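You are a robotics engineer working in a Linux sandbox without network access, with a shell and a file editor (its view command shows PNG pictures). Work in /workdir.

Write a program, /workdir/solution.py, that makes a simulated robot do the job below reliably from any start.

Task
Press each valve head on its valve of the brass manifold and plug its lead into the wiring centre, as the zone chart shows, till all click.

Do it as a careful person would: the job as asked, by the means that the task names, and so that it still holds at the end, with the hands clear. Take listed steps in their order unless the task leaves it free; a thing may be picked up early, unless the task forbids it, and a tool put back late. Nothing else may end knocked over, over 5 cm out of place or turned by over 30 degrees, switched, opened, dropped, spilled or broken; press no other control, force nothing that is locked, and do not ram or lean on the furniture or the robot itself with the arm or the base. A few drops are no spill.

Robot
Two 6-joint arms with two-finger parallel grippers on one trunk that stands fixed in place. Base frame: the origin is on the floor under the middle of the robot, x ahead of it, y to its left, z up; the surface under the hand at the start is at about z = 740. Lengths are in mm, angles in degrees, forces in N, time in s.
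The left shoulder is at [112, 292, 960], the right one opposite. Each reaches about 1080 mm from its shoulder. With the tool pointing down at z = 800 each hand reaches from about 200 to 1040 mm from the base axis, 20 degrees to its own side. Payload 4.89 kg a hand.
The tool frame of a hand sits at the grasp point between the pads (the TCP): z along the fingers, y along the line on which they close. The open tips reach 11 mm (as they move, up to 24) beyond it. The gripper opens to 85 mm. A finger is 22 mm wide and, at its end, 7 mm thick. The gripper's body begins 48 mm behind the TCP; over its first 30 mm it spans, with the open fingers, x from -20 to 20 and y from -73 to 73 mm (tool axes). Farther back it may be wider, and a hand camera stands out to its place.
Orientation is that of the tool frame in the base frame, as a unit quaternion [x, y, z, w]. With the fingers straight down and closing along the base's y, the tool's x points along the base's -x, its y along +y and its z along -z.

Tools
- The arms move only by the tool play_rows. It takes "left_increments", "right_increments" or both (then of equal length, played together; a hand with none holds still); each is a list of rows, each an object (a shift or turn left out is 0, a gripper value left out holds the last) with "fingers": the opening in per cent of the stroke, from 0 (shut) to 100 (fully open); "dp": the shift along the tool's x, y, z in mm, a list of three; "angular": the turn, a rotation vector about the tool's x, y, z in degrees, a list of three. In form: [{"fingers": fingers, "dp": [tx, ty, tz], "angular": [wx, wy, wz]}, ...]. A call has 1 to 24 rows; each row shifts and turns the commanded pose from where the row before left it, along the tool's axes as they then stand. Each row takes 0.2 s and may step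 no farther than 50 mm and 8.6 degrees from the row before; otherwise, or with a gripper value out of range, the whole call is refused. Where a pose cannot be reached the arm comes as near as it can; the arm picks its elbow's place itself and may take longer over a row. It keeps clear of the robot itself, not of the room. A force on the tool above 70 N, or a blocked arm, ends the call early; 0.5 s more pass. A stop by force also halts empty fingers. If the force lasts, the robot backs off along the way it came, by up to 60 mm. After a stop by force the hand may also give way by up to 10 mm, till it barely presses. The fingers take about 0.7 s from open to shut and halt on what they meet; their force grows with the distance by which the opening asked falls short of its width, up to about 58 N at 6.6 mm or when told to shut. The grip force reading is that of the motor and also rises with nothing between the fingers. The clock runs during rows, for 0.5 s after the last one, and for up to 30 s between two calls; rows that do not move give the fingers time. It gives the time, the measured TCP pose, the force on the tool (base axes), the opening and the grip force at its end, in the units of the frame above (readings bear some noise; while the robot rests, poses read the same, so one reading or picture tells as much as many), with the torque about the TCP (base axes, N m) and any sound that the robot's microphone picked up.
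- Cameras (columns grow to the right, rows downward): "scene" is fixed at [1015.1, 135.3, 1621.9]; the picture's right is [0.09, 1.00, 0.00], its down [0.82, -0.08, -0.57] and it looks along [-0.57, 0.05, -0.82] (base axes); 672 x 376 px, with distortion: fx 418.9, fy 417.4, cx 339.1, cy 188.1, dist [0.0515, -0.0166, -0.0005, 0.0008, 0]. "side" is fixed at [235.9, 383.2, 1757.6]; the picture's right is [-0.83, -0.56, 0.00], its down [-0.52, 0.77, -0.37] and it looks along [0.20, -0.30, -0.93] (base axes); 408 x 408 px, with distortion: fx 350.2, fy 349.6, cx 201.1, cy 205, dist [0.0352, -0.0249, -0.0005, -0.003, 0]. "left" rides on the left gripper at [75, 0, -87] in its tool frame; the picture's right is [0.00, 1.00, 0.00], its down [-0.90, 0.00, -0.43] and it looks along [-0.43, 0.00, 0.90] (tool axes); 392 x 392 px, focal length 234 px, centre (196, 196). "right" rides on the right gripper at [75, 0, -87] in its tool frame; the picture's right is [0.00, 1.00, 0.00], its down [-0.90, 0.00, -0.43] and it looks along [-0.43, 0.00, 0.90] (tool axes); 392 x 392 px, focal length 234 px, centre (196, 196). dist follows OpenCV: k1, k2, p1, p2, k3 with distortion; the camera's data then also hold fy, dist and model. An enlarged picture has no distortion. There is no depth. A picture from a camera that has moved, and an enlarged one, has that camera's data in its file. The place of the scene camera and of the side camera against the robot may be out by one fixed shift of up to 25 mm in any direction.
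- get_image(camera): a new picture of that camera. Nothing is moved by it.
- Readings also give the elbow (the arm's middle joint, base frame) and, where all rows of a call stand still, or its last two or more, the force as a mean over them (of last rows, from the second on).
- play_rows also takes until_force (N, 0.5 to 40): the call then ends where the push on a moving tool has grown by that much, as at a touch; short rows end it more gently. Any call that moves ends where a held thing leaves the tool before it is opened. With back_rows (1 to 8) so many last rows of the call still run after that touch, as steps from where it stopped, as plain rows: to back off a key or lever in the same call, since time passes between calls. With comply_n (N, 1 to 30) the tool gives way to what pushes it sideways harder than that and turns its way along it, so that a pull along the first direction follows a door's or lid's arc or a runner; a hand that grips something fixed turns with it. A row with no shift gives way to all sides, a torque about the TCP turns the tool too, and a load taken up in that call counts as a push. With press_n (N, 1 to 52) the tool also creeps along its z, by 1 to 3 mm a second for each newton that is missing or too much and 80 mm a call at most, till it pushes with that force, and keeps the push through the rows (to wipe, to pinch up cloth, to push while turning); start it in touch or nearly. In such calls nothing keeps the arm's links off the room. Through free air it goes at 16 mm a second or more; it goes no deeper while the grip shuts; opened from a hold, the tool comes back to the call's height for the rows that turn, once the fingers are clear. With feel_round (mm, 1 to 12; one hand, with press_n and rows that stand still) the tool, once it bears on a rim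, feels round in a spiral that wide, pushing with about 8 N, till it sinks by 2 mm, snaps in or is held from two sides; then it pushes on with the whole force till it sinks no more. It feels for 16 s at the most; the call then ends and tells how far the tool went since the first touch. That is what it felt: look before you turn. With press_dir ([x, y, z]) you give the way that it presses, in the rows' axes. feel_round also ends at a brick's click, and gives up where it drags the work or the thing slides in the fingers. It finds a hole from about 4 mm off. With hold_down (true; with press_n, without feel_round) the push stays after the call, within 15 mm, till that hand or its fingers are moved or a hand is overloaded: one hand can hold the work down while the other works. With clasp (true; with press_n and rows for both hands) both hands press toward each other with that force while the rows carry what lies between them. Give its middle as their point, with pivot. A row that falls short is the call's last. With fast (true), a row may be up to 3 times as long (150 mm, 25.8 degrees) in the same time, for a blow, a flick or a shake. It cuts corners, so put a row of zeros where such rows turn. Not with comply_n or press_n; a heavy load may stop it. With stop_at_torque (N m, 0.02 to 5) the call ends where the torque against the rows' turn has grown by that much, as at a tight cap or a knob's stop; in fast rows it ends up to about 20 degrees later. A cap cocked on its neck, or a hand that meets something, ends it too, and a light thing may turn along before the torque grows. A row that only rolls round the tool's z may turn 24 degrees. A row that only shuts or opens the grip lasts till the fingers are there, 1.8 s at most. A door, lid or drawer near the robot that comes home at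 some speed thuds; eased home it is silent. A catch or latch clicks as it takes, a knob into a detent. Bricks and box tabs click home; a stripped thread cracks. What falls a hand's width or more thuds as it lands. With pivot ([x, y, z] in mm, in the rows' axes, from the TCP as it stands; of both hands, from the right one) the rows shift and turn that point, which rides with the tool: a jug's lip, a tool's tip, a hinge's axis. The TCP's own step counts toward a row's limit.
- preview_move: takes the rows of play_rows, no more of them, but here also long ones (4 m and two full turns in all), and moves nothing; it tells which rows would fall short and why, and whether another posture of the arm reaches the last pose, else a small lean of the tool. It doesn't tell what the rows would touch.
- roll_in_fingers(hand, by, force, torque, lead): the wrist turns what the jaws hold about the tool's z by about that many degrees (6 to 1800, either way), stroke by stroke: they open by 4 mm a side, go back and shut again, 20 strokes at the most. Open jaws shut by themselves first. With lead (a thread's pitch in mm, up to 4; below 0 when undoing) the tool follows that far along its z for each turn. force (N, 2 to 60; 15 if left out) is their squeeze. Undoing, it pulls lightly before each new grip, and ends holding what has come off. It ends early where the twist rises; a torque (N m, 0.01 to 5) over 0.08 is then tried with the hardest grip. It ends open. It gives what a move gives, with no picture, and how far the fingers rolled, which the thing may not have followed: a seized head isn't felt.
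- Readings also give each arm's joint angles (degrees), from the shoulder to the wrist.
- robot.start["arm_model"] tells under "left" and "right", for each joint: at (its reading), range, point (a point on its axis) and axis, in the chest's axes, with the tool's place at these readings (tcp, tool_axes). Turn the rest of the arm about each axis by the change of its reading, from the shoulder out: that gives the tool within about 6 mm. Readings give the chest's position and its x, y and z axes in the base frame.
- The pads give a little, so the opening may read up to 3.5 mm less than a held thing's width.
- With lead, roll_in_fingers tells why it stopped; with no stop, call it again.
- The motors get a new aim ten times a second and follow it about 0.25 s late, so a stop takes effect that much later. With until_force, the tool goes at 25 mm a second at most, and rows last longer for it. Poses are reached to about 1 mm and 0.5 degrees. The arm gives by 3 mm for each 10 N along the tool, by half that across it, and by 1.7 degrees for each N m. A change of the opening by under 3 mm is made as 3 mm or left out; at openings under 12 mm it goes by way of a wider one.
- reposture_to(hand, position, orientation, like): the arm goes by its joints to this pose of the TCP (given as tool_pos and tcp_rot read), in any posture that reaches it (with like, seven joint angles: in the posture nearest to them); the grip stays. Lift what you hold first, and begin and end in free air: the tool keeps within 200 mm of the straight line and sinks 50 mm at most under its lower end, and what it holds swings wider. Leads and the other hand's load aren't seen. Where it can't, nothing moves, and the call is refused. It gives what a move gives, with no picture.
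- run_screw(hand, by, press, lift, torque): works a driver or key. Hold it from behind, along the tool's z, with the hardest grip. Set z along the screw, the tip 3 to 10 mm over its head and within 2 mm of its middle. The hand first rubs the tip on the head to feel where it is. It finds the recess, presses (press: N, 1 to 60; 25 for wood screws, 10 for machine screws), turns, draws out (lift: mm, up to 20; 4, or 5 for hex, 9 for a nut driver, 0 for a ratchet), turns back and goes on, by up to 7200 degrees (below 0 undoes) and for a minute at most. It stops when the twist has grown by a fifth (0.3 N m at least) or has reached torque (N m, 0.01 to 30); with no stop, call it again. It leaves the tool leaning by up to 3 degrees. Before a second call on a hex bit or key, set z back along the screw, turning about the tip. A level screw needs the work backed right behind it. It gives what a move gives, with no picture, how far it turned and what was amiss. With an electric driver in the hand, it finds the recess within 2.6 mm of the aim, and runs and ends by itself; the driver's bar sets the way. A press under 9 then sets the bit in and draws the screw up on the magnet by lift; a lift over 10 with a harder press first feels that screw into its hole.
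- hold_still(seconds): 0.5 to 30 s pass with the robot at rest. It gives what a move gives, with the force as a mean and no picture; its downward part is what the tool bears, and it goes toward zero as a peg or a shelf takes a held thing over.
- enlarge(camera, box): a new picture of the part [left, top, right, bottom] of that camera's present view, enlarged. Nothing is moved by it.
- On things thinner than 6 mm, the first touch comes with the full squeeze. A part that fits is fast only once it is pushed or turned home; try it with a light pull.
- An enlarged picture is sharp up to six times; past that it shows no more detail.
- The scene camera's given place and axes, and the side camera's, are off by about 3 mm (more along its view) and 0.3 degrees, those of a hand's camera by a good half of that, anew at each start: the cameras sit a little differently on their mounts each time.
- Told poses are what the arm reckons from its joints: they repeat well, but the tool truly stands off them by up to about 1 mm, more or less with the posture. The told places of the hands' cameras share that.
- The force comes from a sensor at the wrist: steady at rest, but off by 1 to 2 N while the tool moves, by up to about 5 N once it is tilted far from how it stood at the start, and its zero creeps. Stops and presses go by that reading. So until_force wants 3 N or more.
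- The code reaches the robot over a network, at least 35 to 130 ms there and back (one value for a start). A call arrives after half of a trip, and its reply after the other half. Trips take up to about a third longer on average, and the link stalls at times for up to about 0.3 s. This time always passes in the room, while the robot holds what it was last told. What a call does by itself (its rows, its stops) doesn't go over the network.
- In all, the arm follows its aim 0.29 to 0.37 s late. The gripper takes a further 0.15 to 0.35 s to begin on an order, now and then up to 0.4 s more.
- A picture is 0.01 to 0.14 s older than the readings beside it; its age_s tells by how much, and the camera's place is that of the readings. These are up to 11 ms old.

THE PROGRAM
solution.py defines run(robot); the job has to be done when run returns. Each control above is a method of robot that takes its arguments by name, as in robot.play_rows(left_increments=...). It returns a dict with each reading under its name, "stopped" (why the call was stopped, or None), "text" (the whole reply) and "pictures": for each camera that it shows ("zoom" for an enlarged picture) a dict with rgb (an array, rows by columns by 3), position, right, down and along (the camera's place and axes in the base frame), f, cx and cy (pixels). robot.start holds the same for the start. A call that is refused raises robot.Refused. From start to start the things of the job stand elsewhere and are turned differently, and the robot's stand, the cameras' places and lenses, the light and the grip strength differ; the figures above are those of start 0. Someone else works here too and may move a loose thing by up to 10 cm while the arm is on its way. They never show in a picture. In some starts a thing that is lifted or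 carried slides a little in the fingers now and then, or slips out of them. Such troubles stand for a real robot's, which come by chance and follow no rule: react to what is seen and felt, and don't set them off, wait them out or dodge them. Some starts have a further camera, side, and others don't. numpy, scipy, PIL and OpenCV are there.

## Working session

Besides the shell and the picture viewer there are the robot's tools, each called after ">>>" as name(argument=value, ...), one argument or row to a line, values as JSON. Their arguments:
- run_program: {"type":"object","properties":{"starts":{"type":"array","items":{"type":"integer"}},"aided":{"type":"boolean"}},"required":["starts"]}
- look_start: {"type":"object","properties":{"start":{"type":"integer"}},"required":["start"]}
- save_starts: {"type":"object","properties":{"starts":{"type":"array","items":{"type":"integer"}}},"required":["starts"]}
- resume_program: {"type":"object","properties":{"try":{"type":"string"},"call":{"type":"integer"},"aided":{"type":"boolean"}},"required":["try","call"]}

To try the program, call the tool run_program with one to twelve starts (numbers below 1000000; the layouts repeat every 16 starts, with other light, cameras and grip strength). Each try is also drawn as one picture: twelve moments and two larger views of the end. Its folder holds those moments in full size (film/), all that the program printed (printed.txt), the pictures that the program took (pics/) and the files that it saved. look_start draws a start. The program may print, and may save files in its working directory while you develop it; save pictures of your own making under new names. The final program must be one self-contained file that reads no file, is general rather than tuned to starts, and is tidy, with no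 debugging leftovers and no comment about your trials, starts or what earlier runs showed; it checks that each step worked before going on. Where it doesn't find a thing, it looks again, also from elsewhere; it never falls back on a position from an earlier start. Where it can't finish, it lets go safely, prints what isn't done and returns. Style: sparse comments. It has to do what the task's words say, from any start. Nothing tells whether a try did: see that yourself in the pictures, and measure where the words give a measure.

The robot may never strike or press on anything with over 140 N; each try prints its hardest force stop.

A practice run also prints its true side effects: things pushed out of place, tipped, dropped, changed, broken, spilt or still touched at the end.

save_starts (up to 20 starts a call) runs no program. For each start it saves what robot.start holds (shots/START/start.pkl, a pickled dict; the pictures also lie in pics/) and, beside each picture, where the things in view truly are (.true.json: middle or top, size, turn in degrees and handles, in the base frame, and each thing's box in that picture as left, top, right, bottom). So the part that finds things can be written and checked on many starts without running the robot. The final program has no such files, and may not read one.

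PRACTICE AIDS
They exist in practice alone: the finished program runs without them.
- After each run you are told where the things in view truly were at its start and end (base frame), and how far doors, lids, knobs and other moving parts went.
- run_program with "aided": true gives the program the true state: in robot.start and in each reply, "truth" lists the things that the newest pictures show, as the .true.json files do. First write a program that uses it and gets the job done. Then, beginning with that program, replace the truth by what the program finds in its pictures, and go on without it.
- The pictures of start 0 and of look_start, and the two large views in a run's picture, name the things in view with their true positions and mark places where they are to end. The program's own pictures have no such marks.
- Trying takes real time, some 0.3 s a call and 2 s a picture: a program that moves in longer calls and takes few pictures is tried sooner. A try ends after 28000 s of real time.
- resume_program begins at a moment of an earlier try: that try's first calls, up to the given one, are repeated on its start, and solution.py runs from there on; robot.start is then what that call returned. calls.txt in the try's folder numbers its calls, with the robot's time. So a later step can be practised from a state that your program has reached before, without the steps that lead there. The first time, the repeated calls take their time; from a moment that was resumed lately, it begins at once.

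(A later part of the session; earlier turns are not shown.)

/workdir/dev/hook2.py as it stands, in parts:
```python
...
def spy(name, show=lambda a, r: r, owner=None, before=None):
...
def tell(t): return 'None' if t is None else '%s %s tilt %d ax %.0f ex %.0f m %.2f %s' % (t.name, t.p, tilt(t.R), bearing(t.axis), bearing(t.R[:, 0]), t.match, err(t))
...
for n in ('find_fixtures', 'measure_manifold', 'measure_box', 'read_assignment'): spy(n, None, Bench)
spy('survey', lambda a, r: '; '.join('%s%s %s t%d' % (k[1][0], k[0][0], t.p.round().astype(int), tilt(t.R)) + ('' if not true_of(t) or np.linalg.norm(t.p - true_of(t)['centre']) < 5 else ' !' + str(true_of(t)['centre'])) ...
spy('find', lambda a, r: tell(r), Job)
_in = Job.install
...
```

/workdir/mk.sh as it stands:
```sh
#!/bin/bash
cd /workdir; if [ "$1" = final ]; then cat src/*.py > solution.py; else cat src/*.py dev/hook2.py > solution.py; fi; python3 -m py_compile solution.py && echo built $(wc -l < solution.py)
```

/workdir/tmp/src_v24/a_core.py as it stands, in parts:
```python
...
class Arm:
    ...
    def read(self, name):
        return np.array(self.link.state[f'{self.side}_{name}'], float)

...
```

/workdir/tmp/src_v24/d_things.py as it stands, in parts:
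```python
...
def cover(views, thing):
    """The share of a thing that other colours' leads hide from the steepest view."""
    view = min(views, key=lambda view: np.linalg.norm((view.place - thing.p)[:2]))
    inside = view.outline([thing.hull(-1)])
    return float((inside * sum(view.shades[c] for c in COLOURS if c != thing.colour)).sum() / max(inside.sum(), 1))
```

```bash
cd /workdir; cat src/a_core.py
```

```text
"""Presses the valve heads onto the manifold and plugs their leads into the wiring centre, as the chart shows."""
import itertools
from collections import Counter, namedtuple

import cv2
import numpy as np
from scipy.optimize import least_squares
from scipy.sparse.csgraph import dijkstra
from scipy.spatial import cKDTree
from scipy.spatial.transform import Rotation

X, Y, Z = np.eye(3)
TABLE = 740.0
COLOURS = ('green', 'red', 'blue', 'yellow')

HEAD_RADIUS, HEAD_LENGTH, CAP_RADIUS, CAP_LENGTH, STUB_LEVEL = 21.3, 52.0, 18.1, 14.0, -18.0
PLUG_WIDTH, PLUG_LENGTH, PIN_LENGTH, LEAD_WIDTH, LEAD_LENGTH = 16.0, 28.0, 10.0, 4.4, 530.0
VALVE_RADIUS, VALVE_PITCH, VALVE_TOP, VALVE_SEAT = 15.0, 62.0, TABLE + 97, TABLE + 90
SOCKET_PITCH, SOCKET_HEIGHT, BOX_TOP, BOARD_TOP = 50.0, TABLE + 44.4, TABLE + 80, TABLE + 18

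STROKE = 85.0
CAMERA_PLACE = np.array([75.0, 0.0, -87.0])
CAMERA_AXES = np.array([[0.0, -0.9026, -0.4305], [1.0, 0.0, 0.0], [0.0, -0.4305, 0.9026]])
TRAVEL_HEIGHT = TABLE + 195
HOVER, RELEASE = 60.0, 16.0
SEARCH_HALF = 230, 500
VIEWPOINTS = (0, 0, 0), (40, 45, 30), (-30, -45, 10), (70, 0, 70)


class Setback(Exception):
    """A step did not work and has to be planned afresh."""


class Snag(Setback):
    """A lead holds back what is carried."""


class Jam(Setback):
    """Something keeps a thing from going home."""


# ---------------------------------------------------------------- geometry

def unit(v):
    v = np.asarray(v, float)
    return v / np.linalg.norm(v, axis=-1, keepdims=True)


def cross(a, b):
    return np.array([a[1] * b[2] - a[2] * b[1], a[2] * b[0] - a[0] * b[2], a[0] * b[1] - a[1] * b[0]])


def frame(z, x):
    z = unit(z)
    x = unit(x - z * (x @ z))
    return np.column_stack([x, cross(z, x), z])


def turn(axis, degrees):
    return Rotation.from_rotvec(unit(axis) * degrees, degrees=True).as_matrix()


def heading(degrees):
    return np.array([np.cos(np.radians(degrees)), np.sin(np.radians(degrees)), 0.0])


def bearing(v):
    return np.degrees(np.arctan2(v[1], v[0]))


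def wrap(degrees):
    return (degrees + 180.0) % 360.0 - 180.0


def angle_about(axis, a, b):
    return np.degrees(np.arctan2(axis @ cross(a, b), a @ b))


def angle_between(R0, R1):
    return np.degrees(np.arccos(np.clip((np.trace(R0.T @ R1) - 1) / 2, -1, 1)))


def ramp(value, low, high):
    return np.clip((value - low) / (high - low), 0, 1)


def at_height(p, z):
    return np.array([p[0], p[1], z])


def tool_axes(yaw=0.0, lean=0.0):
    """Fingers down and leaning toward the heading yaw, with the camera behind them."""
    return turn(Z, yaw) @ turn(Y, -lean) @ np.diag([-1.0, 1.0, -1.0])


def looking_at(target, back, up, aside=0.0, yaw=0.0, lean=0.0):
    """The tool pose that puts the hand camera back from a target and above it."""
    R = tool_axes(yaw, lean)
    return target + turn(Z, yaw) @ [-back, aside, up] - R @ CAMERA_PLACE, R


def within(pose, thing_pose):
    """A thing's pose in the frame of a tool."""
    return pose[1].T @ (thing_pose[0] - pose[0]), pose[1].T @ thing_pose[1]


def holding(hold, thing_pose):
    """The tool pose that brings a thing, held so, to a pose."""
    R = thing_pose[1] @ hold[1].T
    return thing_pose[0] - R @ hold[0], R


def box_corners(low, high):
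    return np.array(list(itertools.product(*zip(low, high))), float)


def obstacle(points, along=X, rounding=0.0):
    """An upright block about some points: its middle, axes, half sizes, corner radius and top."""
    axes = turn(Z, bearing(along))[:2, :2]
    flat = points[:, :2] @ axes
    low, high = flat.min(axis=0), flat.max(axis=0)
    return axes @ (low + high) / 2, axes, (high - low) / 2, rounding * (high - low).min() / 2, points[:, 2].max()


def clearance(points, radii, obstacles):
    """For each set of spheres, the least gap to the obstacles."""
    least = np.full(len(points), np.inf)
    for middle, axes, half, rounding, top in obstacles:
        x, y = np.moveaxis(np.abs((points[..., :2] - middle) @ axes) - (half - rounding), -1, 0)
        flat = np.hypot(np.maximum(x, 0), np.maximum(y, 0)) + np.minimum(np.maximum(x, y), 0) - rounding
        over = points[..., 2] - top
        gaps = np.hypot(np.maximum(flat, 0), np.maximum(over, 0)) + np.minimum(np.maximum(flat, over), 0)
        least = np.minimum(least, (gaps - radii).min(axis=1))
    return least


# ---------------------------------------------------------------- arms

class Chain:
    """Closed-form inverse kinematics of an arm, in the posture that it starts in."""

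    def __init__(self, model, chest, axes):
        used = [i for i, axis in enumerate(model['axis']) if np.any(axis)]
        points = chest + np.array(model['point'])[used] @ axes
        spins = np.array(model['axis'])[used] @ axes
        tcp, R = chest + model['tcp'] @ axes, (model['tool_axes'] @ axes).T
        side, offsets = spins[1], (points - points[0]) @ spins[1]
        flat = points - np.outer(offsets, side)
        self.base = flat[1]
        self.upper, self.fore = np.linalg.norm(flat[2] - flat[1]), np.linalg.norm(flat[3] - flat[2])
        self.fore_offset, self.wrist_offset = offsets[3], (tcp - points[0]) @ side
        self.hand = (tcp - points[4]) @ R[:, 2]
        self.wrist = np.linalg.norm(tcp - self.hand * R[:, 2] - points[4])
        self.limits = np.array(model['range'])[used]
        angles, spin_axes, _ = self._solve(tcp, R)
        self.signs = np.sign(np.sum(spins * spin_axes, axis=1))
        self.zero = np.array(model['at'])[used] - self.signs * angles

    def _solve(self, p, R):
        z = R[:, 2]
        centre = p - self.hand * z
        reach = np.hypot(*(centre - self.base)[:2])
        if reach < abs(self.wrist_offset) + 40:
            return None
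        swing = bearing(centre - self.base) - np.degrees(np.arcsin(self.wrist_offset / reach))
        ahead, side = heading(swing), heading(swing + 90)
        link = unit(cross(z, side))
        knuckle = centre - self.wrist * link
        out, up = (knuckle - self.base) @ ahead, knuckle[2] - self.base[2]
        span = np.hypot(out, up)
        cosine = (span ** 2 + self.upper ** 2 - self.fore ** 2) / (2 * span * self.upper)
        if abs(cosine) >= 1:
            return None
        rise = np.arctan2(up, out) + np.arccos(cosine)
        upper = ahead * np.cos(rise) + Z * np.sin(rise)
        fore = unit(ahead * out + Z * up - self.upper * upper)
        angles = np.array([swing, angle_about(side, Z, upper), angle_about(side, upper, fore),
                           angle_about(side, fore, link), angle_about(link, side, z), angle_about(z, link, R[:, 0])])
        elbow = self.base + self.upper * upper + self.fore_offset * side
        return angles, np.array([Z, side, side, side, link, z]), (elbow, elbow + self.fore * fore, knuckle, centre)

    def joints(self, p, R):
        """Joint angles and the places of elbow and wrist joints, or None out of reach."""
        solved = self._solve(p, R)
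        if solved is None:
            return None
        middle = self.limits.mean(axis=1)
        return middle + wrap(self.zero + self.signs * solved[0] - middle), solved[2]

    def slack(self, q):
        """Degrees left to the nearest joint stop, straight elbow or straight wrist."""
        return min((q - self.limits[:, 0]).min(), (self.limits[:, 1] - q).min(), q[2] - 18, 70 - abs(q[4] - 90))

    def route(self, start, goal, step=45.0, swing=7.5):
        """Poses along a straight line, with the wrist rolling the way that its stops allow."""
        (p0, R0), (p1, R1) = start, goal
        ends = [self.joints(*start), self.joints(*goal)]
        if ends[0] is None or ends[1] is None:
            return None
        roll0, roll1 = ends[0][0][5], ends[1][0][5]
        count = max(1, int(np.ceil(max(np.linalg.norm(p1 - p0) / step, angle_between(R0, R1) / swing))))
        while True:
            poses = [start]
            for share in np.arange(1, count) / count:
                p = p0 + share * (p1 - p0)
                R = frame(R0[:, 2] + share * (R1[:, 2] - R0[:, 2]), poses[-1][1][:, 0])
                solved = self.joints(p, R)
                if solved is None:
                    return None
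                poses.append((p, R @ turn(Z, self.signs[5] * (roll0 + share * (roll1 - roll0) - solved[0][5]))))
            poses.append(goal)
            widest = max(angle_between(a[1], b[1]) for a, b in zip(poses, poses[1:]))
            if widest <= swing + 0.5:
                return poses[1:]
            if count > 150:
                return None
            count = int(count * min(widest / swing, 3)) + 1


class Arm:
    def __init__(self, link, side):
        self.link, self.side = link, side
        self.rest = np.array([370.0, 660.0 if side == 'left' else -660.0, TABLE + 340])
        start = link.robot.start
        self.chain = Chain(start['arm_model'][side], np.array(start['chest position']), np.array(start['chest axes']))
        self.aim, self.among_leads = self.pose, None
        self.camera_fix = np.zeros(6)
        self.white = np.ones(3)

    def read(self, name):
        return np.array(self.link.state[f'{self.side}_{name}'], float)

    @property
    def pose(self):
        return self.read('tool_pos'), Rotation.from_quat(self.read('tcp_rot')).as_matrix()

    @property
    def width(self):
        return float(self.read('gripper_width'))

    @property
    def force(self):
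        return self.read('contact_force')

    def play(self, rows, **options):
        return self.link.play(**{self.side + '_increments': rows}, **options)

    def rows(self, poses):
        return [{'dp': (R0.T @ (p1 - p0)).tolist(), 'angular': Rotation.from_matrix(R0.T @ R1).as_rotvec(degrees=True).tolist()}
                for (p0, R0), (p1, R1) in itertools.pairwise([self.aim, *poses])]

    def follow(self, poses, opening=None, loaded=False, **options):
        """Runs through the poses; returns why the arm was stopped, or None."""
        for first in range(0, len(poses), 24):
            leg = poses[first:first + 24]
            rows = self.rows(leg)
            if opening is not None:
                rows[0]['fingers'] = 100 * min(opening / STROKE, 1.0)
            reply = self.play(rows, **options)
            stopped = reply['stopped'] or ('out of reach' if 'out of reach' in reply['text'] else None)
            self.aim = self.pose if stopped else leg[-1]
            if stopped:
                return stopped
        if not loaded:
            # Rows add to the robot's own aim, which is not reported, so the copy here is drawn toward the reading.
            (p0, R0), (p1, R1) = self.aim, self.pose
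            share = 0.35 if np.linalg.norm(p1 - p0) < 2 and angle_between(R0, R1) < 1 else 1.0
            drift = Rotation.from_matrix(R0.T @ R1).as_rotvec()
            self.aim = p0 + share * (p1 - p0), R0 @ Rotation.from_rotvec(share * drift).as_matrix()
        return None

    def path(self, goals, step=45.0, swing=7.5):
        poses = [self.aim]
        for goal in goals:
            leg = self.chain.route(poses[-1], goal, step, swing)
            if leg is None:
                raise Setback('a pose is out of reach')
            poses += leg
        return poses

    def can_pass(self, goals):
        """Asks the robot whether the arm would get through some poses."""
        try:
            poses = self.path(goals, 200, 45)[1:]
            reply = self.link.robot.preview_move(**{self.side + '_increments': self.rows(poses[:24])})
        except (Setback, self.link.robot.Refused):
            return False
        return 'fall short' not in reply['text']

    def move(self, *goals, step=45.0, swing=7.5, **options):
        """Goes through the goals in straight lines; where the arm cannot go on, it comes back."""
        poses = self.path(goals, step, swing)
        stopped = self.follow(poses[1:], **options)
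        if stopped == 'out of reach':
            p, R = self.aim
            last = np.argmin([np.linalg.norm(q - p) + 5 * angle_between(R, S) for q, S in poses])
            self.follow(self.path(poses[max(last - 1, 0)::-1])[1:])
            raise Setback('the arm fell short')
        return stopped

    def shift(self, offset, **options):
        return self.move((self.aim[0] + offset, self.aim[1]), **options)

    def reach(self, *goals, **options):
        """A move through free air that has to arrive."""
        for _ in range(3):
            if self.move(*goals, **options):
                raise Setback('the arm was stopped on its way')
            p, R = self.pose
            miss = np.linalg.norm(p - goals[-1][0])
            if miss < 2 and angle_between(R, goals[-1][1]) < 1.2:
                return
            if miss > 25:
                break
            goals = goals[-1:]
        raise Setback('the arm fell short')

    def overhead(self, p, R):
        """The goals that lead to a pose by way of a height that clears all that is on the bench."""
        p0, R0 = self.aim
        goals = [(at_height(p0, TRAVEL_HEIGHT), R0)] if p0[2] < TRAVEL_HEIGHT - 1 else []
        above = at_height(p, max(p[2], TRAVEL_HEIGHT)), R
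        direct = self.chain.route(goals[0] if goals else self.aim, above)
        if direct is None or min(self.chain.slack(self.chain.joints(*pose)[0]) for pose in direct) < 2:
            goals.append((np.array([430, (p0[1] + p[1]) / 2, TRAVEL_HEIGHT + 70]), tool_axes()))
        return goals + ([above] if p[2] < TRAVEL_HEIGHT - 1 else []) + [(p, R)]

    def travel(self, p, R, **options):
        """Goes to a pose over all that is on the bench, by feel as long as a lead may be hanging on the hand."""
        if self.among_leads:
            options['until_force'] = 14
        for mishap in range(4):
            try:
                self.reach(*self.overhead(p, R), **options)
                break
            except Setback:
                if mishap == (3 if self.among_leads else 1):
                    raise
                if not self.shed(mishap):
                    self.escape()
        if p[2] > TABLE + 335:
            self.among_leads = None

    def shed(self, attempt):
        """If a lead has stopped the hand, gives it slack and works the fingers so that it drops off."""
        if not self.among_leads or not self.link.state['stopped']:
            return False
        p, R = self.among_leads
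        self.move(*self.overhead(p, R), step=20, until_force=20)
        self.grip(0)
        if attempt:
            roll = self.chain.joints(p, R)[0][5] * self.chain.signs[5]
            self.move((p, R @ turn(Z, -np.sign(roll) * 80 * attempt)), until_force=20)
        self.shift(Z * 80, step=20, until_force=7)
        self.grip(STROKE)
        return True

    def escape(self):
        """Finds a way up to where the arm has room all round."""
        p, R = self.aim
        free = np.array([480, self.rest[1] / 4, TRAVEL_HEIGHT + 90]), tool_axes()
        for offset in (Z * 0, X * 40, X * 80, Y * self.rest[1] / 10, -R[:, 2] * 50, -X * 50):
            goals = [(p + offset, R), (at_height(p + offset, max(p[2], TRAVEL_HEIGHT)), R), free]
            if self.can_pass(goals):
                return self.move(*goals, step=25, until_force=25)

    @property
    def parked(self):
        return bool(np.linalg.norm(self.pose[0] - self.rest) < 20)

    def withdraw(self):
        """Backs the hand out and up, giving way to any lead that has caught on it."""
        p, R = self.aim
        clear, rest = p - R[:, 2] * HOVER, self.force
        for goal in (clear, at_height(clear, max(clear[2], TRAVEL_HEIGHT))):
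            for _ in range(3):
                if not self.move((goal, R), step=20, until_force=7):
                    break
                pull = (self.force - rest) * [1, 1, 0]
                if np.linalg.norm(pull) > 2.5:
                    self.shift(unit(pull) * 25, step=10, until_force=7)
                    goal = goal + unit(pull) * 25
        self.grip(STROKE)
        self.among_leads = self.aim

    def park(self):
        if not self.parked:
            self.travel(self.rest, tool_axes())

    def grip(self, opening):
        self.play([{'fingers': 100 * min(opening / STROKE, 1.0)}])

    def look(self, target=None, span=None):
        """A picture from the hand camera: the whole view, or span mm of it about the target."""
        robot = self.link.robot
        if span is None:
            return View(robot.get_image(camera=self.side)['pictures'][self.side], self)
        p, R = self.pose
        x, y, depth = (R @ CAMERA_AXES).T @ (target - p - R @ CAMERA_PLACE)
        half = float(np.clip(117 * span / depth, 33, 196))
        u, v = np.clip(196 + 234 * np.array([x, y]) / depth, half, 392 - half)
        box = [int(round(edge)) for edge in (u - half, v - half, u + half, v + half)]
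        return View(robot.enlarge(camera=self.side, box=box)['pictures']['zoom'], self)

    def peer(self, target, *viewpoint, span=None, **options):
        self.travel(*looking_at(target, *viewpoint, **options), opening=STROKE)
        self.play([{}])
        return self.look(target, span)


class Link:
    """The robot with its arms, its latest readings and the sounds heard so far."""

    def __init__(self, robot):
        self.robot, self.state, self.sounds = robot, robot.start, []
        self.left, self.right = self.arms = Arm(self, 'left'), Arm(self, 'right')

    def use(self, arm):
        """One arm works at a time, with the other one parked."""
        self.other(arm).park()
        return arm

    def other(self, arm):
        return self.right if arm is self.left else self.left

    def on_side(self, spot):
        return self.left if spot[1] > 0 else self.right

    def scan(self, spots, *viewpoint, **options):
        """Looks at each spot with the arm on its side, beginning with the arm that is out."""
        sweep = sorted(spots, key=lambda spot: spot[1], reverse=self.right.parked)
        return [self.use(self.on_side(spot)).peer(spot, *viewpoint, **options) for spot in sweep]

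    def heard(self, since, *words):
        return sum(any(word in sound for word in words) for sound in self.sounds[since:])

    def latched(self, since=0):
        """How many more things have been heard to click in than to come out."""
        return self.heard(since, 'snap', 'click') - self.heard(since, 'pop')

    def play(self, **arguments):
        try:
            self.state = self.robot.play_rows(**arguments)
        except self.robot.Refused as refusal:
            raise Setback(f'a move was refused ({refusal})') from refusal
        if self.state.get('heard'):
            self.sounds.append(str(self.state['heard']))
        return self.state
```

```bash
cd /workdir; python3 - <<'E'
s=open('dev/hook2.py').read()
s=s.replace("spy('find', lambda a, r: tell(r), Job)","spy('find', lambda a, r: tell(r) + ('' if r is None else ' cov ' + ' '.join('%.3f' % cover([v], r) for v in a[1])), Job)")
s=s.replace("+ (' m%.2f' % t.match if t.match < 0.6 else '')","+ (' m%.2f' % t.match if t.match < 0.6 else '') + (' c%.2f' % a[0].covered.get(k, 0) if a[0].covered.get(k, 0) > 0.015 else '')")
open('dev/hook2.py','w').write(s)
E
./mk.sh; cat dev/lg.sh; cat tmp/scene.py; cat dev/off.py
```

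```text
built 2111
#!/bin/bash
cut -c1-${2:-150} /workdir/runs/$1*/log.txt | grep -v "^find\|^way\|^survey\|: touch\|^FIX\|^sight_hold\|heard.*snap" | sed 's/| nominal.*//; s/  */ /g'
exec(open('/workdir/dev/off.py').read())
import re
class R0: pass
def fake(run,shot=0):
    l=[l for l in open(f'/workdir/runs/{run}/log.txt') if l.startswith('__init__')][0]
    n=[float(x) for x in re.findall(r'-?\d+\.?\d*(?:e-?\d+)?',l.split(' ',3)[3].replace('float64',''))]
    r=R0(); r.start=pickle.load(open(sorted(glob.glob('/workdir/shots/*/start.pkl'))[shot],'rb')); link=Link(r)
    s=Bench.__new__(Bench); s.link=link
    s.manifold, s.box, s.chart, s.edge = (np.array(n[0:3]), turn(Z, n[10])), (np.array(n[3:6]), turn(Z, n[11])), (np.array(n[6:9]), turn(Z, n[12]) @ CHART_TILT), n[9]
    s.valves = dict(zip(COLOURS, s.manifold[0] + VALVES @ s.manifold[1].T)); s.sockets = dict(zip(COLOURS, (s.box[0] + SOCKETS @ s.box[1].T)[[2, 0, 3, 1]]))
    s.lay_out(); return link,s
NOLEADS={c:np.zeros((0,3)) for c in COLOURS}
import pickle,glob,sys,time
for f in sorted(glob.glob('/workdir/src/[a-y]_*.py')): exec(compile(open(f).read(),f,'exec'))
np.set_printoptions(precision=1,suppress=True,linewidth=200)
class FakeArm:
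    def __init__(s): s.camera_fix=np.zeros(6); s.white=np.ones(3)
def mk(v,arms):
    a=arms[v['side']]; a.pose=v['pose']; a.width=v['width']; w=View(v['pic'],a); w.tag=v['tag']; w.side=v['side']; return w
def dataset(s,cal=True):
    V,T,_=pickle.load(open(f'/workdir/runs/007_start{s}/views.pkl','rb'))
    arms={k:FakeArm() for k in('left','right')}
    for k,g in(('left',1),('right',-1)):
        arms[k].white=white_point([mk(v,arms) for v in V if v['side']==k and v['tag'] in('over','cal')])
        if cal: arms[k].camera_fix=calibrate([mk(v,arms) for v in V if v['side']==k and v['tag']=='cal'],np.array([450,g*130,740.]))
    return [mk(v,arms) for v in V],T,arms
def paint(v):
    s=v.shades; out=np.zeros(v.rgb.shape,'f4')
    for k,c in dict(green=(0,1,0),red=(0,0,1),blue=(1,.3,0),yellow=(0,1,1),white=(.7,.7,.7)).items(): out+=s[k][...,None]*np.array(c,'f4')
    out=out*(.4+.6*v.clear[...,None]); out[...,0]+=.25*(1-v.clear)
    return (np.clip(out,0,1)*255).astype('u1')[::-1,::-1].copy()
def raw(v): return (v.rgb[::-1,::-1,::-1]*255).astype('u1').copy()
def load(path,only=None):
    V=pickle.load(open(path,'rb')); out=[]
    for n,v in enumerate(V):
        if only is not None and not (only(v) if callable(only) else n in only): out.append(None); continue
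        if 'jpg' in v['pic']: v['pic']['rgb']=cv2.imdecode(v['pic']['jpg'],1)
        a=FakeArm(); a.pose=v['pose']; a.width=v['width']; a.camera_fix=v['fix']; a.white=v['white']
        w=View(v['pic'],a); w.tag=v['tag']; w.side=v['side']; w.truth=v.get('truth'); w.n=n; w.call=v.get('call'); out.append(w)
    return out
MAN={0:(625,250),1:(725,150),2:(675,200),3:(675,150),4:(625,100),5:(625,150),6:(625,100),7:(625,100),8:(625,200),9:(625,200),10:(525,150),11:(625,50),12:(625,100)}
def tname(kind,colour): return f'{colour} valve head' if kind=='head' else f'{colour} zone plug'
def draw(v,things):
    im=(v.rgb[:,:,::-1]*255).astype('u1').copy(); k=2; im=cv2.resize(im,None,fx=k,fy=k,interpolation=cv2.INTER_CUBIC)
    for t in things:
        if t is None: continue
        P=lambda x:np.round((v.project(x)+.5)*k-.5).astype('i4')
        cv2.polylines(im,[cv2.convexHull(P(t.hull()))],True,(255,0,255),1)
        cv2.line(im,tuple(P(t.p).tolist()),tuple(P(t.p+t.axis*35).tolist()),(255,255,0),1)
        if t.kind=='head':
            b=t.p+t.axis*STUB_LEVEL; cv2.line(im,tuple(P(b+t.R[:,0]*21).tolist()),tuple(P(b+t.R[:,0]*42).tolist()),(0,0,0),2)
    return im[::-1,::-1]
```

>>> run_program(
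  starts=[105,106,108,109,110,111,112,113,114,115,116,117],
)

```text
start 105: the program ran to its end; ended at 2020 s after 954 calls; force stops 0; side effects: none; picture: runs/035_start105/film.png
truly, at the start (base frame, mm): green valve lead middle [388.0, 351.0, 744.0]; green valve head middle [317.0, 198.0, 761.0], turned -4.0 degrees; green zone plug middle [396.0, 218.0, 748.0], turned 179.0 degrees; red valve lead middle [354.0, -37.0, 742.0]; red valve head middle [395.0, 50.0, 761.0], turned 99.0 degrees; red zone plug middle [510.0, -34.0, 748.0], turned 0.0 degrees; blue valve lead middle [334.0, -122.0, 740.0]; blue valve head middle [456.0, 14.0, 761.0], turned 165.0 degrees; blue zone plug middle [408.0, -34.0, 748.0], turned 0.0 degrees; yellow valve lead middle [491.0, 294.0, 743.0]; yellow valve head middle [447.0, 134.0, 766.0], turned 159.0 degrees; yellow zone plug middle [499.0, 124.0, 748.0], turned 159.0 degrees; zone chart middle [808.0, -36.0, 876.0], turned -94.0 degrees
truly, at the end (base frame, mm): green valve lead middle [544.0, 51.0, 778.0]; green valve head middle [625.0, 293.0, 856.0], turned -58.0 degrees; green zone plug middle [585.0, -175.0, 785.0], turned 164.0 degrees; red valve lead middle [511.0, 25.0, 766.0]; red valve head middle [625.0, 231.0, 856.0], turned -77.0 degrees; red zone plug middle [585.0, -75.0, 783.0], turned -89.0 degrees; blue valve lead middle [564.0, -89.0, 795.0]; blue valve head middle [625.0, 169.0, 856.0], turned -60.0 degrees; blue zone plug middle [586.0, -225.0, 784.0], turned -91.0 degrees; yellow valve lead middle [549.0, -85.0, 784.0]; yellow valve head middle [625.0, 107.0, 856.0], turned -91.0 degrees; yellow zone plug middle [585.0, -125.0, 784.0], turned -90.0 degrees
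Trying again: a lead lies between the green plug and its socket
Trying again: a lead lies between the green plug and its socket
Trying again: the green plug does not go home
All heads and plugs have clicked home.

start 106: the program ran to its end; ended at 1953 s after 917 calls; force stops 0; side effects: none; picture: runs/035_start106/film.png
truly, at the start (base frame, mm): green valve lead middle [266.0, 173.0, 744.0]; green valve head middle [339.0, 26.0, 761.0], turned 12.0 degrees; green zone plug middle [327.0, 126.0, 748.0], turned 169.0 degrees; red valve lead middle [383.0, -245.0, 744.0]; red valve head middle [472.0, -129.0, 761.0], turned 171.0 degrees; red zone plug middle [410.0, -84.0, 748.0], turned 0.0 degrees; blue valve lead middle [358.0, -125.0, 751.0]; blue valve head middle [237.0, -66.0, 761.0], turned 59.0 degrees; blue zone plug middle [317.0, -111.0, 748.0], turned -2.0 degrees; yellow valve lead middle [331.0, 212.0, 747.0]; yellow valve head middle [248.0, 56.0, 762.0], turned 173.0 degrees; yellow zone plug middle [394.0, 162.0, 748.0], turned -162.0 degrees; zone chart middle [691.0, 0.0, 876.0], turned -91.0 degrees
truly, at the end (base frame, mm): green valve lead middle [452.0, -25.0, 798.0]; green valve head middle [525.0, 243.0, 856.0], turned -51.0 degrees; green zone plug middle [486.0, -225.0, 784.0], turned -90.0 degrees; red valve lead middle [435.0, -49.0, 799.0]; red valve head middle [525.0, 181.0, 856.0], turned -76.0 degrees; red zone plug middle [486.0, -125.0, 783.0], turned -90.0 degrees; blue valve lead middle [424.0, -84.0, 785.0]; blue valve head middle [525.0, 119.0, 856.0], turned -61.0 degrees; blue zone plug middle [485.0, -275.0, 784.0], turned -90.0 degrees; yellow valve lead middle [447.0, -119.0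, 799.0]; yellow valve head middle [525.0, 57.0, 856.0], turned -91.0 degrees; yellow zone plug middle [486.0, -175.0, 784.0], turned -90.0 degrees
Trying again: something is in the way of the yellow plug
Trying again: the yellow plug slipped
Trying again: the fingers did not close cleanly on the yellow plug
All heads and plugs have clicked home.

start 108: the program ran to its end; ended at 1843 s after 935 calls; force stops 0; side effects: none; picture: runs/035_start108/film.png
truly, at the start (base frame, mm): green valve lead middle [304.0, 111.0, 711.0]; green valve head middle [331.0, 20.0, 762.0], turned -147.0 degrees; green zone plug middle [413.0, 44.0, 748.0], turned -175.0 degrees; red valve lead middle [456.0, -243.0, 744.0]; red valve head middle [523.0, -122.0, 761.0], turned 122.0 degrees; red zone plug middle [477.0, -154.0, 748.0], turned 13.0 degrees; blue valve lead middle [363.0, -246.0, 744.0]; blue valve head middle [355.0, -72.0, 761.0], turned 135.0 degrees; blue zone plug middle [403.0, -134.0, 748.0], turned -7.0 degrees; yellow valve lead middle [571.0, 83.0, 762.0]; yellow valve head middle [502.0, 31.0, 761.0], turned -90.0 degrees; yellow zone plug middle [499.0, 105.0, 748.0], turned 170.0 degrees; zone chart middle [849.0, 22.0, 876.0], turned -90.0 degrees
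truly, at the end (base frame, mm): green valve lead middle [531.0, -60.0, 777.0]; green valve head middle [625.0, 193.0, 856.0], turned -55.0 degrees; green zone plug middle [585.0, -276.0, 785.0], turned -88.0 degrees; red valve lead middle [496.0, -63.0, 764.0]; red valve head middle [625.0, 131.0, 856.0], turned -78.0 degrees; red zone plug middle [586.0, -175.0, 784.0], turned -90.0 degrees; blue valve lead middle [485.0, -119.0, 767.0]; blue valve head middle [625.0, 69.0, 856.0], turned -58.0 degrees; blue zone plug middle [585.0, -325.0, 784.0], turned -91.0 degrees; yellow valve lead middle [544.0, -65.0, 787.0]; yellow valve head middle [625.0, 7.0, 856.0], turned -88.0 degrees; yellow zone plug middle [585.0, -225.0, 784.0], turned -89.0 degrees
Trying again: the green head is no longer where it was
Trying again: the red head is no longer where it was
Trying again: the red head is no longer where it was
Trying again: the yellow plug is no longer where it was
Trying again: the green plug slipped
All heads and plugs have clicked home.

start 109: the program ran to its end; ended at 1258 s after 655 calls; force stops 0; side effects: none; picture: runs/035_start109/film.png
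truly, at the start (base frame, mm): green valve lead middle [348.0, 390.0, 743.0]; green valve head middle [363.0, 215.0, 766.0], turned -167.0 degrees; green zone plug middle [411.0, 236.0, 748.0], turned -167.0 degrees; red valve lead middle [550.0, 46.0, 765.0]; red valve head middle [563.0, -65.0, 762.0], turned 52.0 degrees; red zone plug middle [510.0, -34.0, 748.0], turned 0.0 degrees; blue valve lead middle [297.0, -110.0, 710.0]; blue valve head middle [407.0, 9.0, 761.0], turned -30.0 degrees; blue zone plug middle [421.0, -96.0, 748.0], turned -33.0 degrees; yellow valve lead middle [526.0, 243.0, 748.0]; yellow valve head middle [509.0, 64.0, 761.0], turned -158.0 degrees; yellow zone plug middle [469.0, 124.0, 748.0], turned -164.0 degrees; zone chart middle [801.0, -33.0, 876.0], turned -88.0 degrees
truly, at the end (base frame, mm): green valve lead middle [518.0, 50.0, 782.0]; green valve head middle [625.0, 293.0, 856.0], turned -57.0 degrees; green zone plug middle [586.0, -175.0, 784.0], turned -90.0 degrees; red valve lead middle [559.0, 64.0, 801.0]; red valve head middle [625.0, 231.0, 856.0], turned -77.0 degrees; red zone plug middle [586.0, -75.0, 784.0], turned -60.0 degrees; blue valve lead middle [479.0, -33.0, 776.0]; blue valve head middle [625.0, 169.0, 856.0], turned -59.0 degrees; blue zone plug middle [586.0, -225.0, 784.0], turned -90.0 degrees; yellow valve lead middle [489.0, 0.0, 763.0]; yellow valve head middle [625.0, 107.0, 856.0], turned -90.0 degrees; yellow zone plug middle [586.0, -125.0, 784.0], turned -90.0 degrees
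All heads and plugs have clicked home.

start 110: the program ran to its end; ended at 1322 s after 681 calls; force stops 0; side effects: none; picture: runs/035_start110/film.png
truly, at the start (base frame, mm): green valve lead middle [344.0, 176.0, 703.0]; green valve head middle [392.0, 111.0, 762.0], turned -135.0 degrees; green zone plug middle [475.0, 152.0, 748.0], turned -149.0 degrees; red valve lead middle [557.0, -199.0, 746.0]; red valve head middle [579.0, -17.0, 761.0], turned 117.0 degrees; red zone plug middle [597.0, -113.0, 748.0], turned 24.0 degrees; blue valve lead middle [389.0, -237.0, 744.0]; blue valve head middle [421.0, -62.0, 761.0], turned 138.0 degrees; blue zone plug middle [440.0, -191.0, 748.0], turned -32.0 degrees; yellow valve lead middle [509.0, 192.0, 744.0]; yellow valve head middle [443.0, 20.0, 761.0], turned -76.0 degrees; yellow zone plug middle [553.0, 74.0, 748.0], turned 175.0 degrees
truly, at the end (base frame, mm): green valve lead middle [549.0, -6.0, 786.0]; green valve head middle [675.0, 243.0, 856.0], turned -54.0 degrees; green zone plug middle [636.0, -225.0, 784.0], turned -43.0 degrees; red valve lead middle [569.0, 37.0, 777.0]; red valve head middle [675.0, 181.0, 856.0], turned -74.0 degrees; red zone plug middle [636.0, -125.0, 784.0], turned -90.0 degrees; blue valve lead middle [528.0, -81.0, 772.0]; blue valve head middle [675.0, 119.0, 856.0], turned -59.0 degrees; blue zone plug middle [636.0, -275.0, 784.0], turned -90.0 degrees; yellow valve lead middle [531.0, -31.0, 771.0]; yellow valve head middle [675.0, 57.0, 856.0], turned -89.0 degrees; yellow zone plug middle [636.0, -175.0, 784.0], turned -90.0 degrees
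All heads and plugs have clicked home.

start 111: the program ran to its end; ended at 1378 s after 679 calls; force stops 0; side effects: none; picture: runs/035_start111/film.png
truly, at the start (base frame, mm): green valve lead middle [536.0, 39.0, 756.0]; green valve head middle [395.0, -39.0, 762.0], turned 99.0 degrees; green zone plug middle [492.0, 89.0, 748.0], turned 175.0 degrees; red valve lead middle [434.0, 6.0, 748.0]; red valve head middle [360.0, 62.0, 761.0], turned 95.0 degrees; red zone plug middle [521.0, -113.0, 748.0], turned -13.0 degrees; blue valve lead middle [574.0, -222.0, 750.0]; blue valve head middle [602.0, -66.0, 761.0], turned -10.0 degrees; blue zone plug middle [461.0, -121.0, 748.0], turned -13.0 degrees; yellow valve lead middle [492.0, 177.0, 746.0]; yellow valve head middle [497.0, 21.0, 761.0], turned 0.0 degrees; yellow zone plug middle [551.0, 120.0, 748.0], turned -170.0 degrees; zone chart middle [910.0, 118.0, 876.0], turned -81.0 degrees
truly, at the end (base frame, mm): green valve lead middle [606.0, -13.0, 792.0]; green valve head middle [675.0, 243.0, 856.0], turned -57.0 degrees; green zone plug middle [636.0, -225.0, 784.0], turned -90.0 degrees; red valve lead middle [590.0, 49.0, 772.0]; red valve head middle [675.0, 181.0, 856.0], turned -72.0 degrees; red zone plug middle [636.0, -125.0, 784.0], turned -90.0 degrees; blue valve lead middle [585.0, -118.0, 785.0]; blue valve head middle [675.0, 119.0, 856.0], turned -62.0 degrees; blue zone plug middle [636.0, -275.0, 784.0], turned -90.0 degrees; yellow valve lead middle [553.0, 0.0, 778.0]; yellow valve head middle [675.0, 57.0, 856.0], turned -88.0 degrees; yellow zone plug middle [636.0, -175.0, 784.0], turned -91.0 degrees
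All heads and plugs have clicked home.

start 112: the program ran to its end; ended at 2178 s after 1095 calls; force stops 0; side effects: none; picture: runs/035_start112/film.png
truly, at the start (base frame, mm): green valve lead middle [416.0, 373.0, 745.0]; green valve head middle [392.0, 198.0, 761.0], turned 1.0 degrees; green zone plug middle [349.0, 294.0, 748.0], turned 159.0 degrees; red valve lead middle [454.0, -135.0, 744.0]; red valve head middle [532.0, -9.0, 761.0], turned 158.0 degrees; red zone plug middle [487.0, 7.0, 748.0], turned -2.0 degrees; blue valve lead middle [298.0, -46.0, 727.0]; blue valve head middle [409.0, 109.0, 762.0], turned -21.0 degrees; blue zone plug middle [374.0, 18.0, 748.0], turned -28.0 degrees; yellow valve lead middle [434.0, 231.0, 745.0]; yellow valve head middle [315.0, 101.0, 762.0], turned 114.0 degrees; yellow zone plug middle [517.0, 166.0, 748.0], turned 175.0 degrees; zone chart middle [855.0, 201.0, 876.0], turned -84.0 degrees
truly, at the end (base frame, mm): green valve lead middle [532.0, 100.0, 793.0]; green valve head middle [625.0, 343.0, 856.0], turned -59.0 degrees; green zone plug middle [586.0, -125.0, 784.0], turned -90.0 degrees; red valve lead middle [473.0, 129.0, 766.0]; red valve head middle [625.0, 281.0, 856.0], turned -77.0 degrees; red zone plug middle [586.0, -25.0, 784.0], turned -90.0 degrees; blue valve lead middle [502.0, -2.0, 765.0]; blue valve head middle [625.0, 219.0, 856.0], turned -63.0 degrees; blue zone plug middle [586.0, -175.0, 784.0], turned -90.0 degrees; yellow valve lead middle [507.0, 0.0, 789.0]; yellow valve head middle [625.0, 157.0, 856.0], turned -93.0 degrees; yellow zone plug middle [585.0, -75.0, 784.0], turned 90.0 degrees
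Trying again: the yellow head slipped
Trying again: the yellow head slipped
Trying again: the yellow plug is held back
Trying again: something is in the way of the yellow lead
Trying again: the yellow plug is held back
All heads and plugs have clicked home.

start 113: the program ran to its end; ended at 1567 s after 754 calls; force stops 0; side effects: none; picture: runs/035_start113/film.png
truly, at the start (base frame, mm): green valve lead middle [612.0, 32.0, 753.0]; green valve head middle [674.0, -91.0, 761.0], turned -166.0 degrees; green zone plug middle [513.0, 106.0, 748.0], turned 180.0 degrees; red valve lead middle [511.0, -119.0, 744.0]; red valve head middle [446.0, 53.0, 761.0], turned 176.0 degrees; red zone plug middle [545.0, -64.0, 748.0], turned -11.0 degrees; blue valve lead middle [477.0, -260.0, 744.0]; blue valve head middle [425.0, -75.0, 761.0], turned -85.0 degrees; blue zone plug middle [499.0, -114.0, 748.0], turned -6.0 degrees; yellow valve lead middle [628.0, 304.0, 743.0]; yellow valve head middle [572.0, 138.0, 766.0], turned 170.0 degrees; yellow zone plug middle [624.0, 138.0, 748.0], turned 170.0 degrees
truly, at the end (base frame, mm): green valve lead middle [636.0, -2.0, 796.0]; green valve head middle [725.0, 243.0, 856.0], turned -55.0 degrees; green zone plug middle [686.0, -225.0, 784.0], turned -89.0 degrees; red valve lead middle [632.0, -24.0, 775.0]; red valve head middle [725.0, 181.0, 856.0], turned -76.0 degrees; red zone plug middle [686.0, -125.0, 784.0], turned -90.0 degrees; blue valve lead middle [595.0, -96.0, 778.0]; blue valve head middle [725.0, 119.0, 856.0], turned -61.0 degrees; blue zone plug middle [686.0, -275.0, 784.0], turned 30.0 degrees; yellow valve lead middle [622.0, -71.0, 779.0]; yellow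 valve head middle [725.0, 57.0, 856.0], turned -124.0 degrees; yellow zone plug middle [686.0, -175.0, 784.0], turned -90.0 degrees
Trying again: the red plug has slid too far in the fingers
All heads and plugs have clicked home.

start 114: the program ran to its end; ended at 2069 s after 963 calls; force stops 0; side effects: none; picture: runs/035_start114/film.png
truly, at the start (base frame, mm): green valve lead middle [382.0, 115.0, 752.0]; green valve head middle [464.0, 34.0, 761.0], turned -88.0 degrees; green zone plug middle [458.0, 135.0, 748.0], turned 180.0 degrees; red valve lead middle [533.0, -258.0, 745.0]; red valve head middle [602.0, -151.0, 761.0], turned 12.0 degrees; red zone plug middle [552.0, -76.0, 748.0], turned 8.0 degrees; blue valve lead middle [498.0, -131.0, 746.0]; blue valve head middle [560.0, 8.0, 761.0], turned -40.0 degrees; blue zone plug middle [467.0, -58.0, 748.0], turned -5.0 degrees; yellow valve lead middle [499.0, 212.0, 745.0]; yellow valve head middle [386.0, 49.0, 761.0], turned -15.0 degrees; yellow zone plug middle [583.0, 121.0, 748.0], turned 174.0 degrees; zone chart middle [905.0, 17.0, 876.0], turned -96.0 degrees
truly, at the end (base frame, mm): green valve lead middle [568.0, 42.0, 789.0]; green valve head middle [675.0, 293.0, 856.0], turned -56.0 degrees; green zone plug middle [636.0, -175.0, 784.0], turned 90.0 degrees; red valve lead middle [521.0, 101.0, 765.0]; red valve head middle [675.0, 231.0, 856.0], turned -75.0 degrees; red zone plug middle [636.0, -75.0, 784.0], turned -90.0 degrees; blue valve lead middle [576.0, -26.0, 780.0]; blue valve head middle [675.0, 169.0, 856.0], turned -61.0 degrees; blue zone plug middle [636.0, -225.0, 784.0], turned -90.0 degrees; yellow valve lead middle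 [576.0, 28.0, 787.0]; yellow valve head middle [675.0, 107.0, 856.0], turned -65.0 degrees; yellow zone plug middle [636.0, -125.0, 784.0], turned 30.0 degrees
Trying again: the green head is held back
Trying again: the green head is held back
Trying again: the fingers did not close cleanly on the green head
Trying again: the fingers did not close cleanly on the yellow plug
Trying again: the fingers did not close cleanly on the yellow plug
All heads and plugs have clicked home.

start 115: the program ran to its end; ended at 2047 s after 974 calls; force stops 0; side effects: none; picture: runs/035_start115/film.png
truly, at the start (base frame, mm): green valve lead middle [451.0, 16.0, 760.0]; green valve head middle [494.0, -131.0, 766.0], turned 124.0 degrees; green zone plug middle [458.0, 84.0, 748.0], turned 180.0 degrees; red valve lead middle [569.0, -172.0, 747.0]; red valve head middle [604.0, -62.0, 761.0], turned -169.0 degrees; red zone plug middle [559.0, -79.0, 748.0], turned -8.0 degrees; blue valve lead middle [425.0, -213.0, 744.0]; blue valve head middle [346.0, -60.0, 761.0], turned -29.0 degrees; blue zone plug middle [440.0, -88.0, 748.0], turned -1.0 degrees; yellow valve lead middle [509.0, 227.0, 749.0]; yellow valve head middle [390.0, 66.0, 761.0], turned -166.0 degrees; yellow zone plug middle [566.0, 88.0, 748.0], turned 172.0 degrees; zone chart middle [926.0, 136.0, 876.0], turned -82.0 degrees
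truly, at the end (base frame, mm): green valve lead middle [598.0, 20.0, 788.0]; green valve head middle [675.0, 243.0, 856.0], turned -25.0 degrees; green zone plug middle [636.0, -225.0, 784.0], turned -90.0 degrees; red valve lead middle [600.0, -39.0, 787.0]; red valve head middle [675.0, 181.0, 856.0], turned -76.0 degrees; red zone plug middle [635.0, -125.0, 785.0], turned -90.0 degrees; blue valve lead middle [539.0, -93.0, 765.0]; blue valve head middle [675.0, 119.0, 856.0], turned -58.0 degrees; blue zone plug middle [636.0, -275.0, 784.0], turned -91.0 degrees; yellow valve lead middle [549.0, -25.0, 764.0]; yellow valve head middle [675.0, 57.0, 856.0], turned -92.0 degrees; yellow zone plug middle [635.0, -175.0, 785.0], turned -90.0 degrees
Trying again: the green head sprang back
Trying again: the fingers did not close cleanly on the red plug
Trying again: the yellow plug is no longer where it was
All heads and plugs have clicked home.

start 116: the program ran to its end; ended at 1402 s after 698 calls; force stops 0; side effects: none; picture: runs/035_start116/film.png
truly, at the start (base frame, mm): green valve lead middle [495.0, 274.0, 743.0]; green valve head middle [380.0, 142.0, 766.0], turned 147.0 degrees; green zone plug middle [428.0, 122.0, 748.0], turned 147.0 degrees; red valve lead middle [449.0, -174.0, 744.0]; red valve head middle [573.0, -92.0, 761.0], turned 92.0 degrees; red zone plug middle [510.0, -134.0, 748.0], turned 0.0 degrees; blue valve lead middle [307.0, -97.0, 727.0]; blue valve head middle [422.0, -74.0, 761.0], turned -103.0 degrees; blue zone plug middle [389.0, -142.0, 748.0], turned -17.0 degrees; yellow valve lead middle [559.0, 130.0, 770.0]; yellow valve head middle [496.0, -21.0, 762.0], turned 4.0 degrees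; yellow zone plug middle [505.0, 64.0, 748.0], turned -177.0 degrees; zone chart middle [809.0, -104.0, 876.0], turned -98.0 degrees
truly, at the end (base frame, mm): green valve lead middle [529.0, -50.0, 791.0]; green valve head middle [625.0, 193.0, 856.0], turned -58.0 degrees; green zone plug middle [586.0, -275.0, 784.0], turned -90.0 degrees; red valve lead middle [477.0, -28.0, 763.0]; red valve head middle [625.0, 131.0, 856.0], turned -83.0 degrees; red zone plug middle [586.0, -175.0, 784.0], turned -90.0 degrees; blue valve lead middle [482.0, -137.0, 772.0]; blue valve head middle [625.0, 69.0, 856.0], turned -61.0 degrees; blue zone plug middle [586.0, -325.0, 784.0], turned -90.0 degrees; yellow valve lead middle [508.0, -83.0, 773.0]; yellow valve head middle [625.0, 7.0, 856.0], turned -91.0 degrees; yellow zone plug middle [586.0, -225.0, 784.0], turned -90.0 degrees
All heads and plugs have clicked home.

start 117: the program ran to its end; ended at 1721 s after 856 calls; force stops 0; side effects: none; picture: runs/035_start117/film.png
truly, at the start (base frame, mm): green valve lead middle [395.0, 187.0, 748.0]; green valve head middle [418.0, 14.0, 761.0], turned -163.0 degrees; green zone plug middle [429.0, 94.0, 748.0], turned -176.0 degrees; red valve lead middle [435.0, -158.0, 745.0]; red valve head middle [503.0, -51.0, 761.0], turned 96.0 degrees; red zone plug middle [523.0, -128.0, 748.0], turned 20.0 degrees; blue valve lead middle [361.0, -231.0, 744.0]; blue valve head middle [328.0, -55.0, 761.0], turned -119.0 degrees; blue zone plug middle [425.0, -72.0, 748.0], turned -19.0 degrees; yellow valve lead middle [441.0, 221.0, 745.0]; yellow valve head middle [316.0, 67.0, 761.0], turned 75.0 degrees; yellow zone plug middle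 [519.0, 56.0, 748.0], turned 160.0 degrees; zone chart middle [835.0, -35.0, 876.0], turned -84.0 degrees
truly, at the end (base frame, mm): green valve lead middle [514.0, -10.0, 777.0]; green valve head middle [625.0, 243.0, 856.0], turned -58.0 degrees; green zone plug middle [586.0, -225.0, 784.0], turned -90.0 degrees; red valve lead middle [476.0, 18.0, 764.0]; red valve head middle [625.0, 181.0, 856.0], turned -75.0 degrees; red zone plug middle [586.0, -125.0, 784.0], turned -90.0 degrees; blue valve lead middle [498.0, -71.0, 775.0]; blue valve head middle [625.0, 119.0, 856.0], turned -60.0 degrees; blue zone plug middle [585.0, -275.0, 784.0], turned -91.0 degrees; yellow valve lead middle [488.0, -21.0, 769.0]; yellow valve head middle [625.0, 57.0, 856.0], turned -90.0 degrees; yellow zone plug middle [586.0, -175.0, 784.0], turned -90.0 degrees
Trying again: something is in the way of the green plug
Trying again: the green plug is held back
All heads and plugs have clicked home.
```

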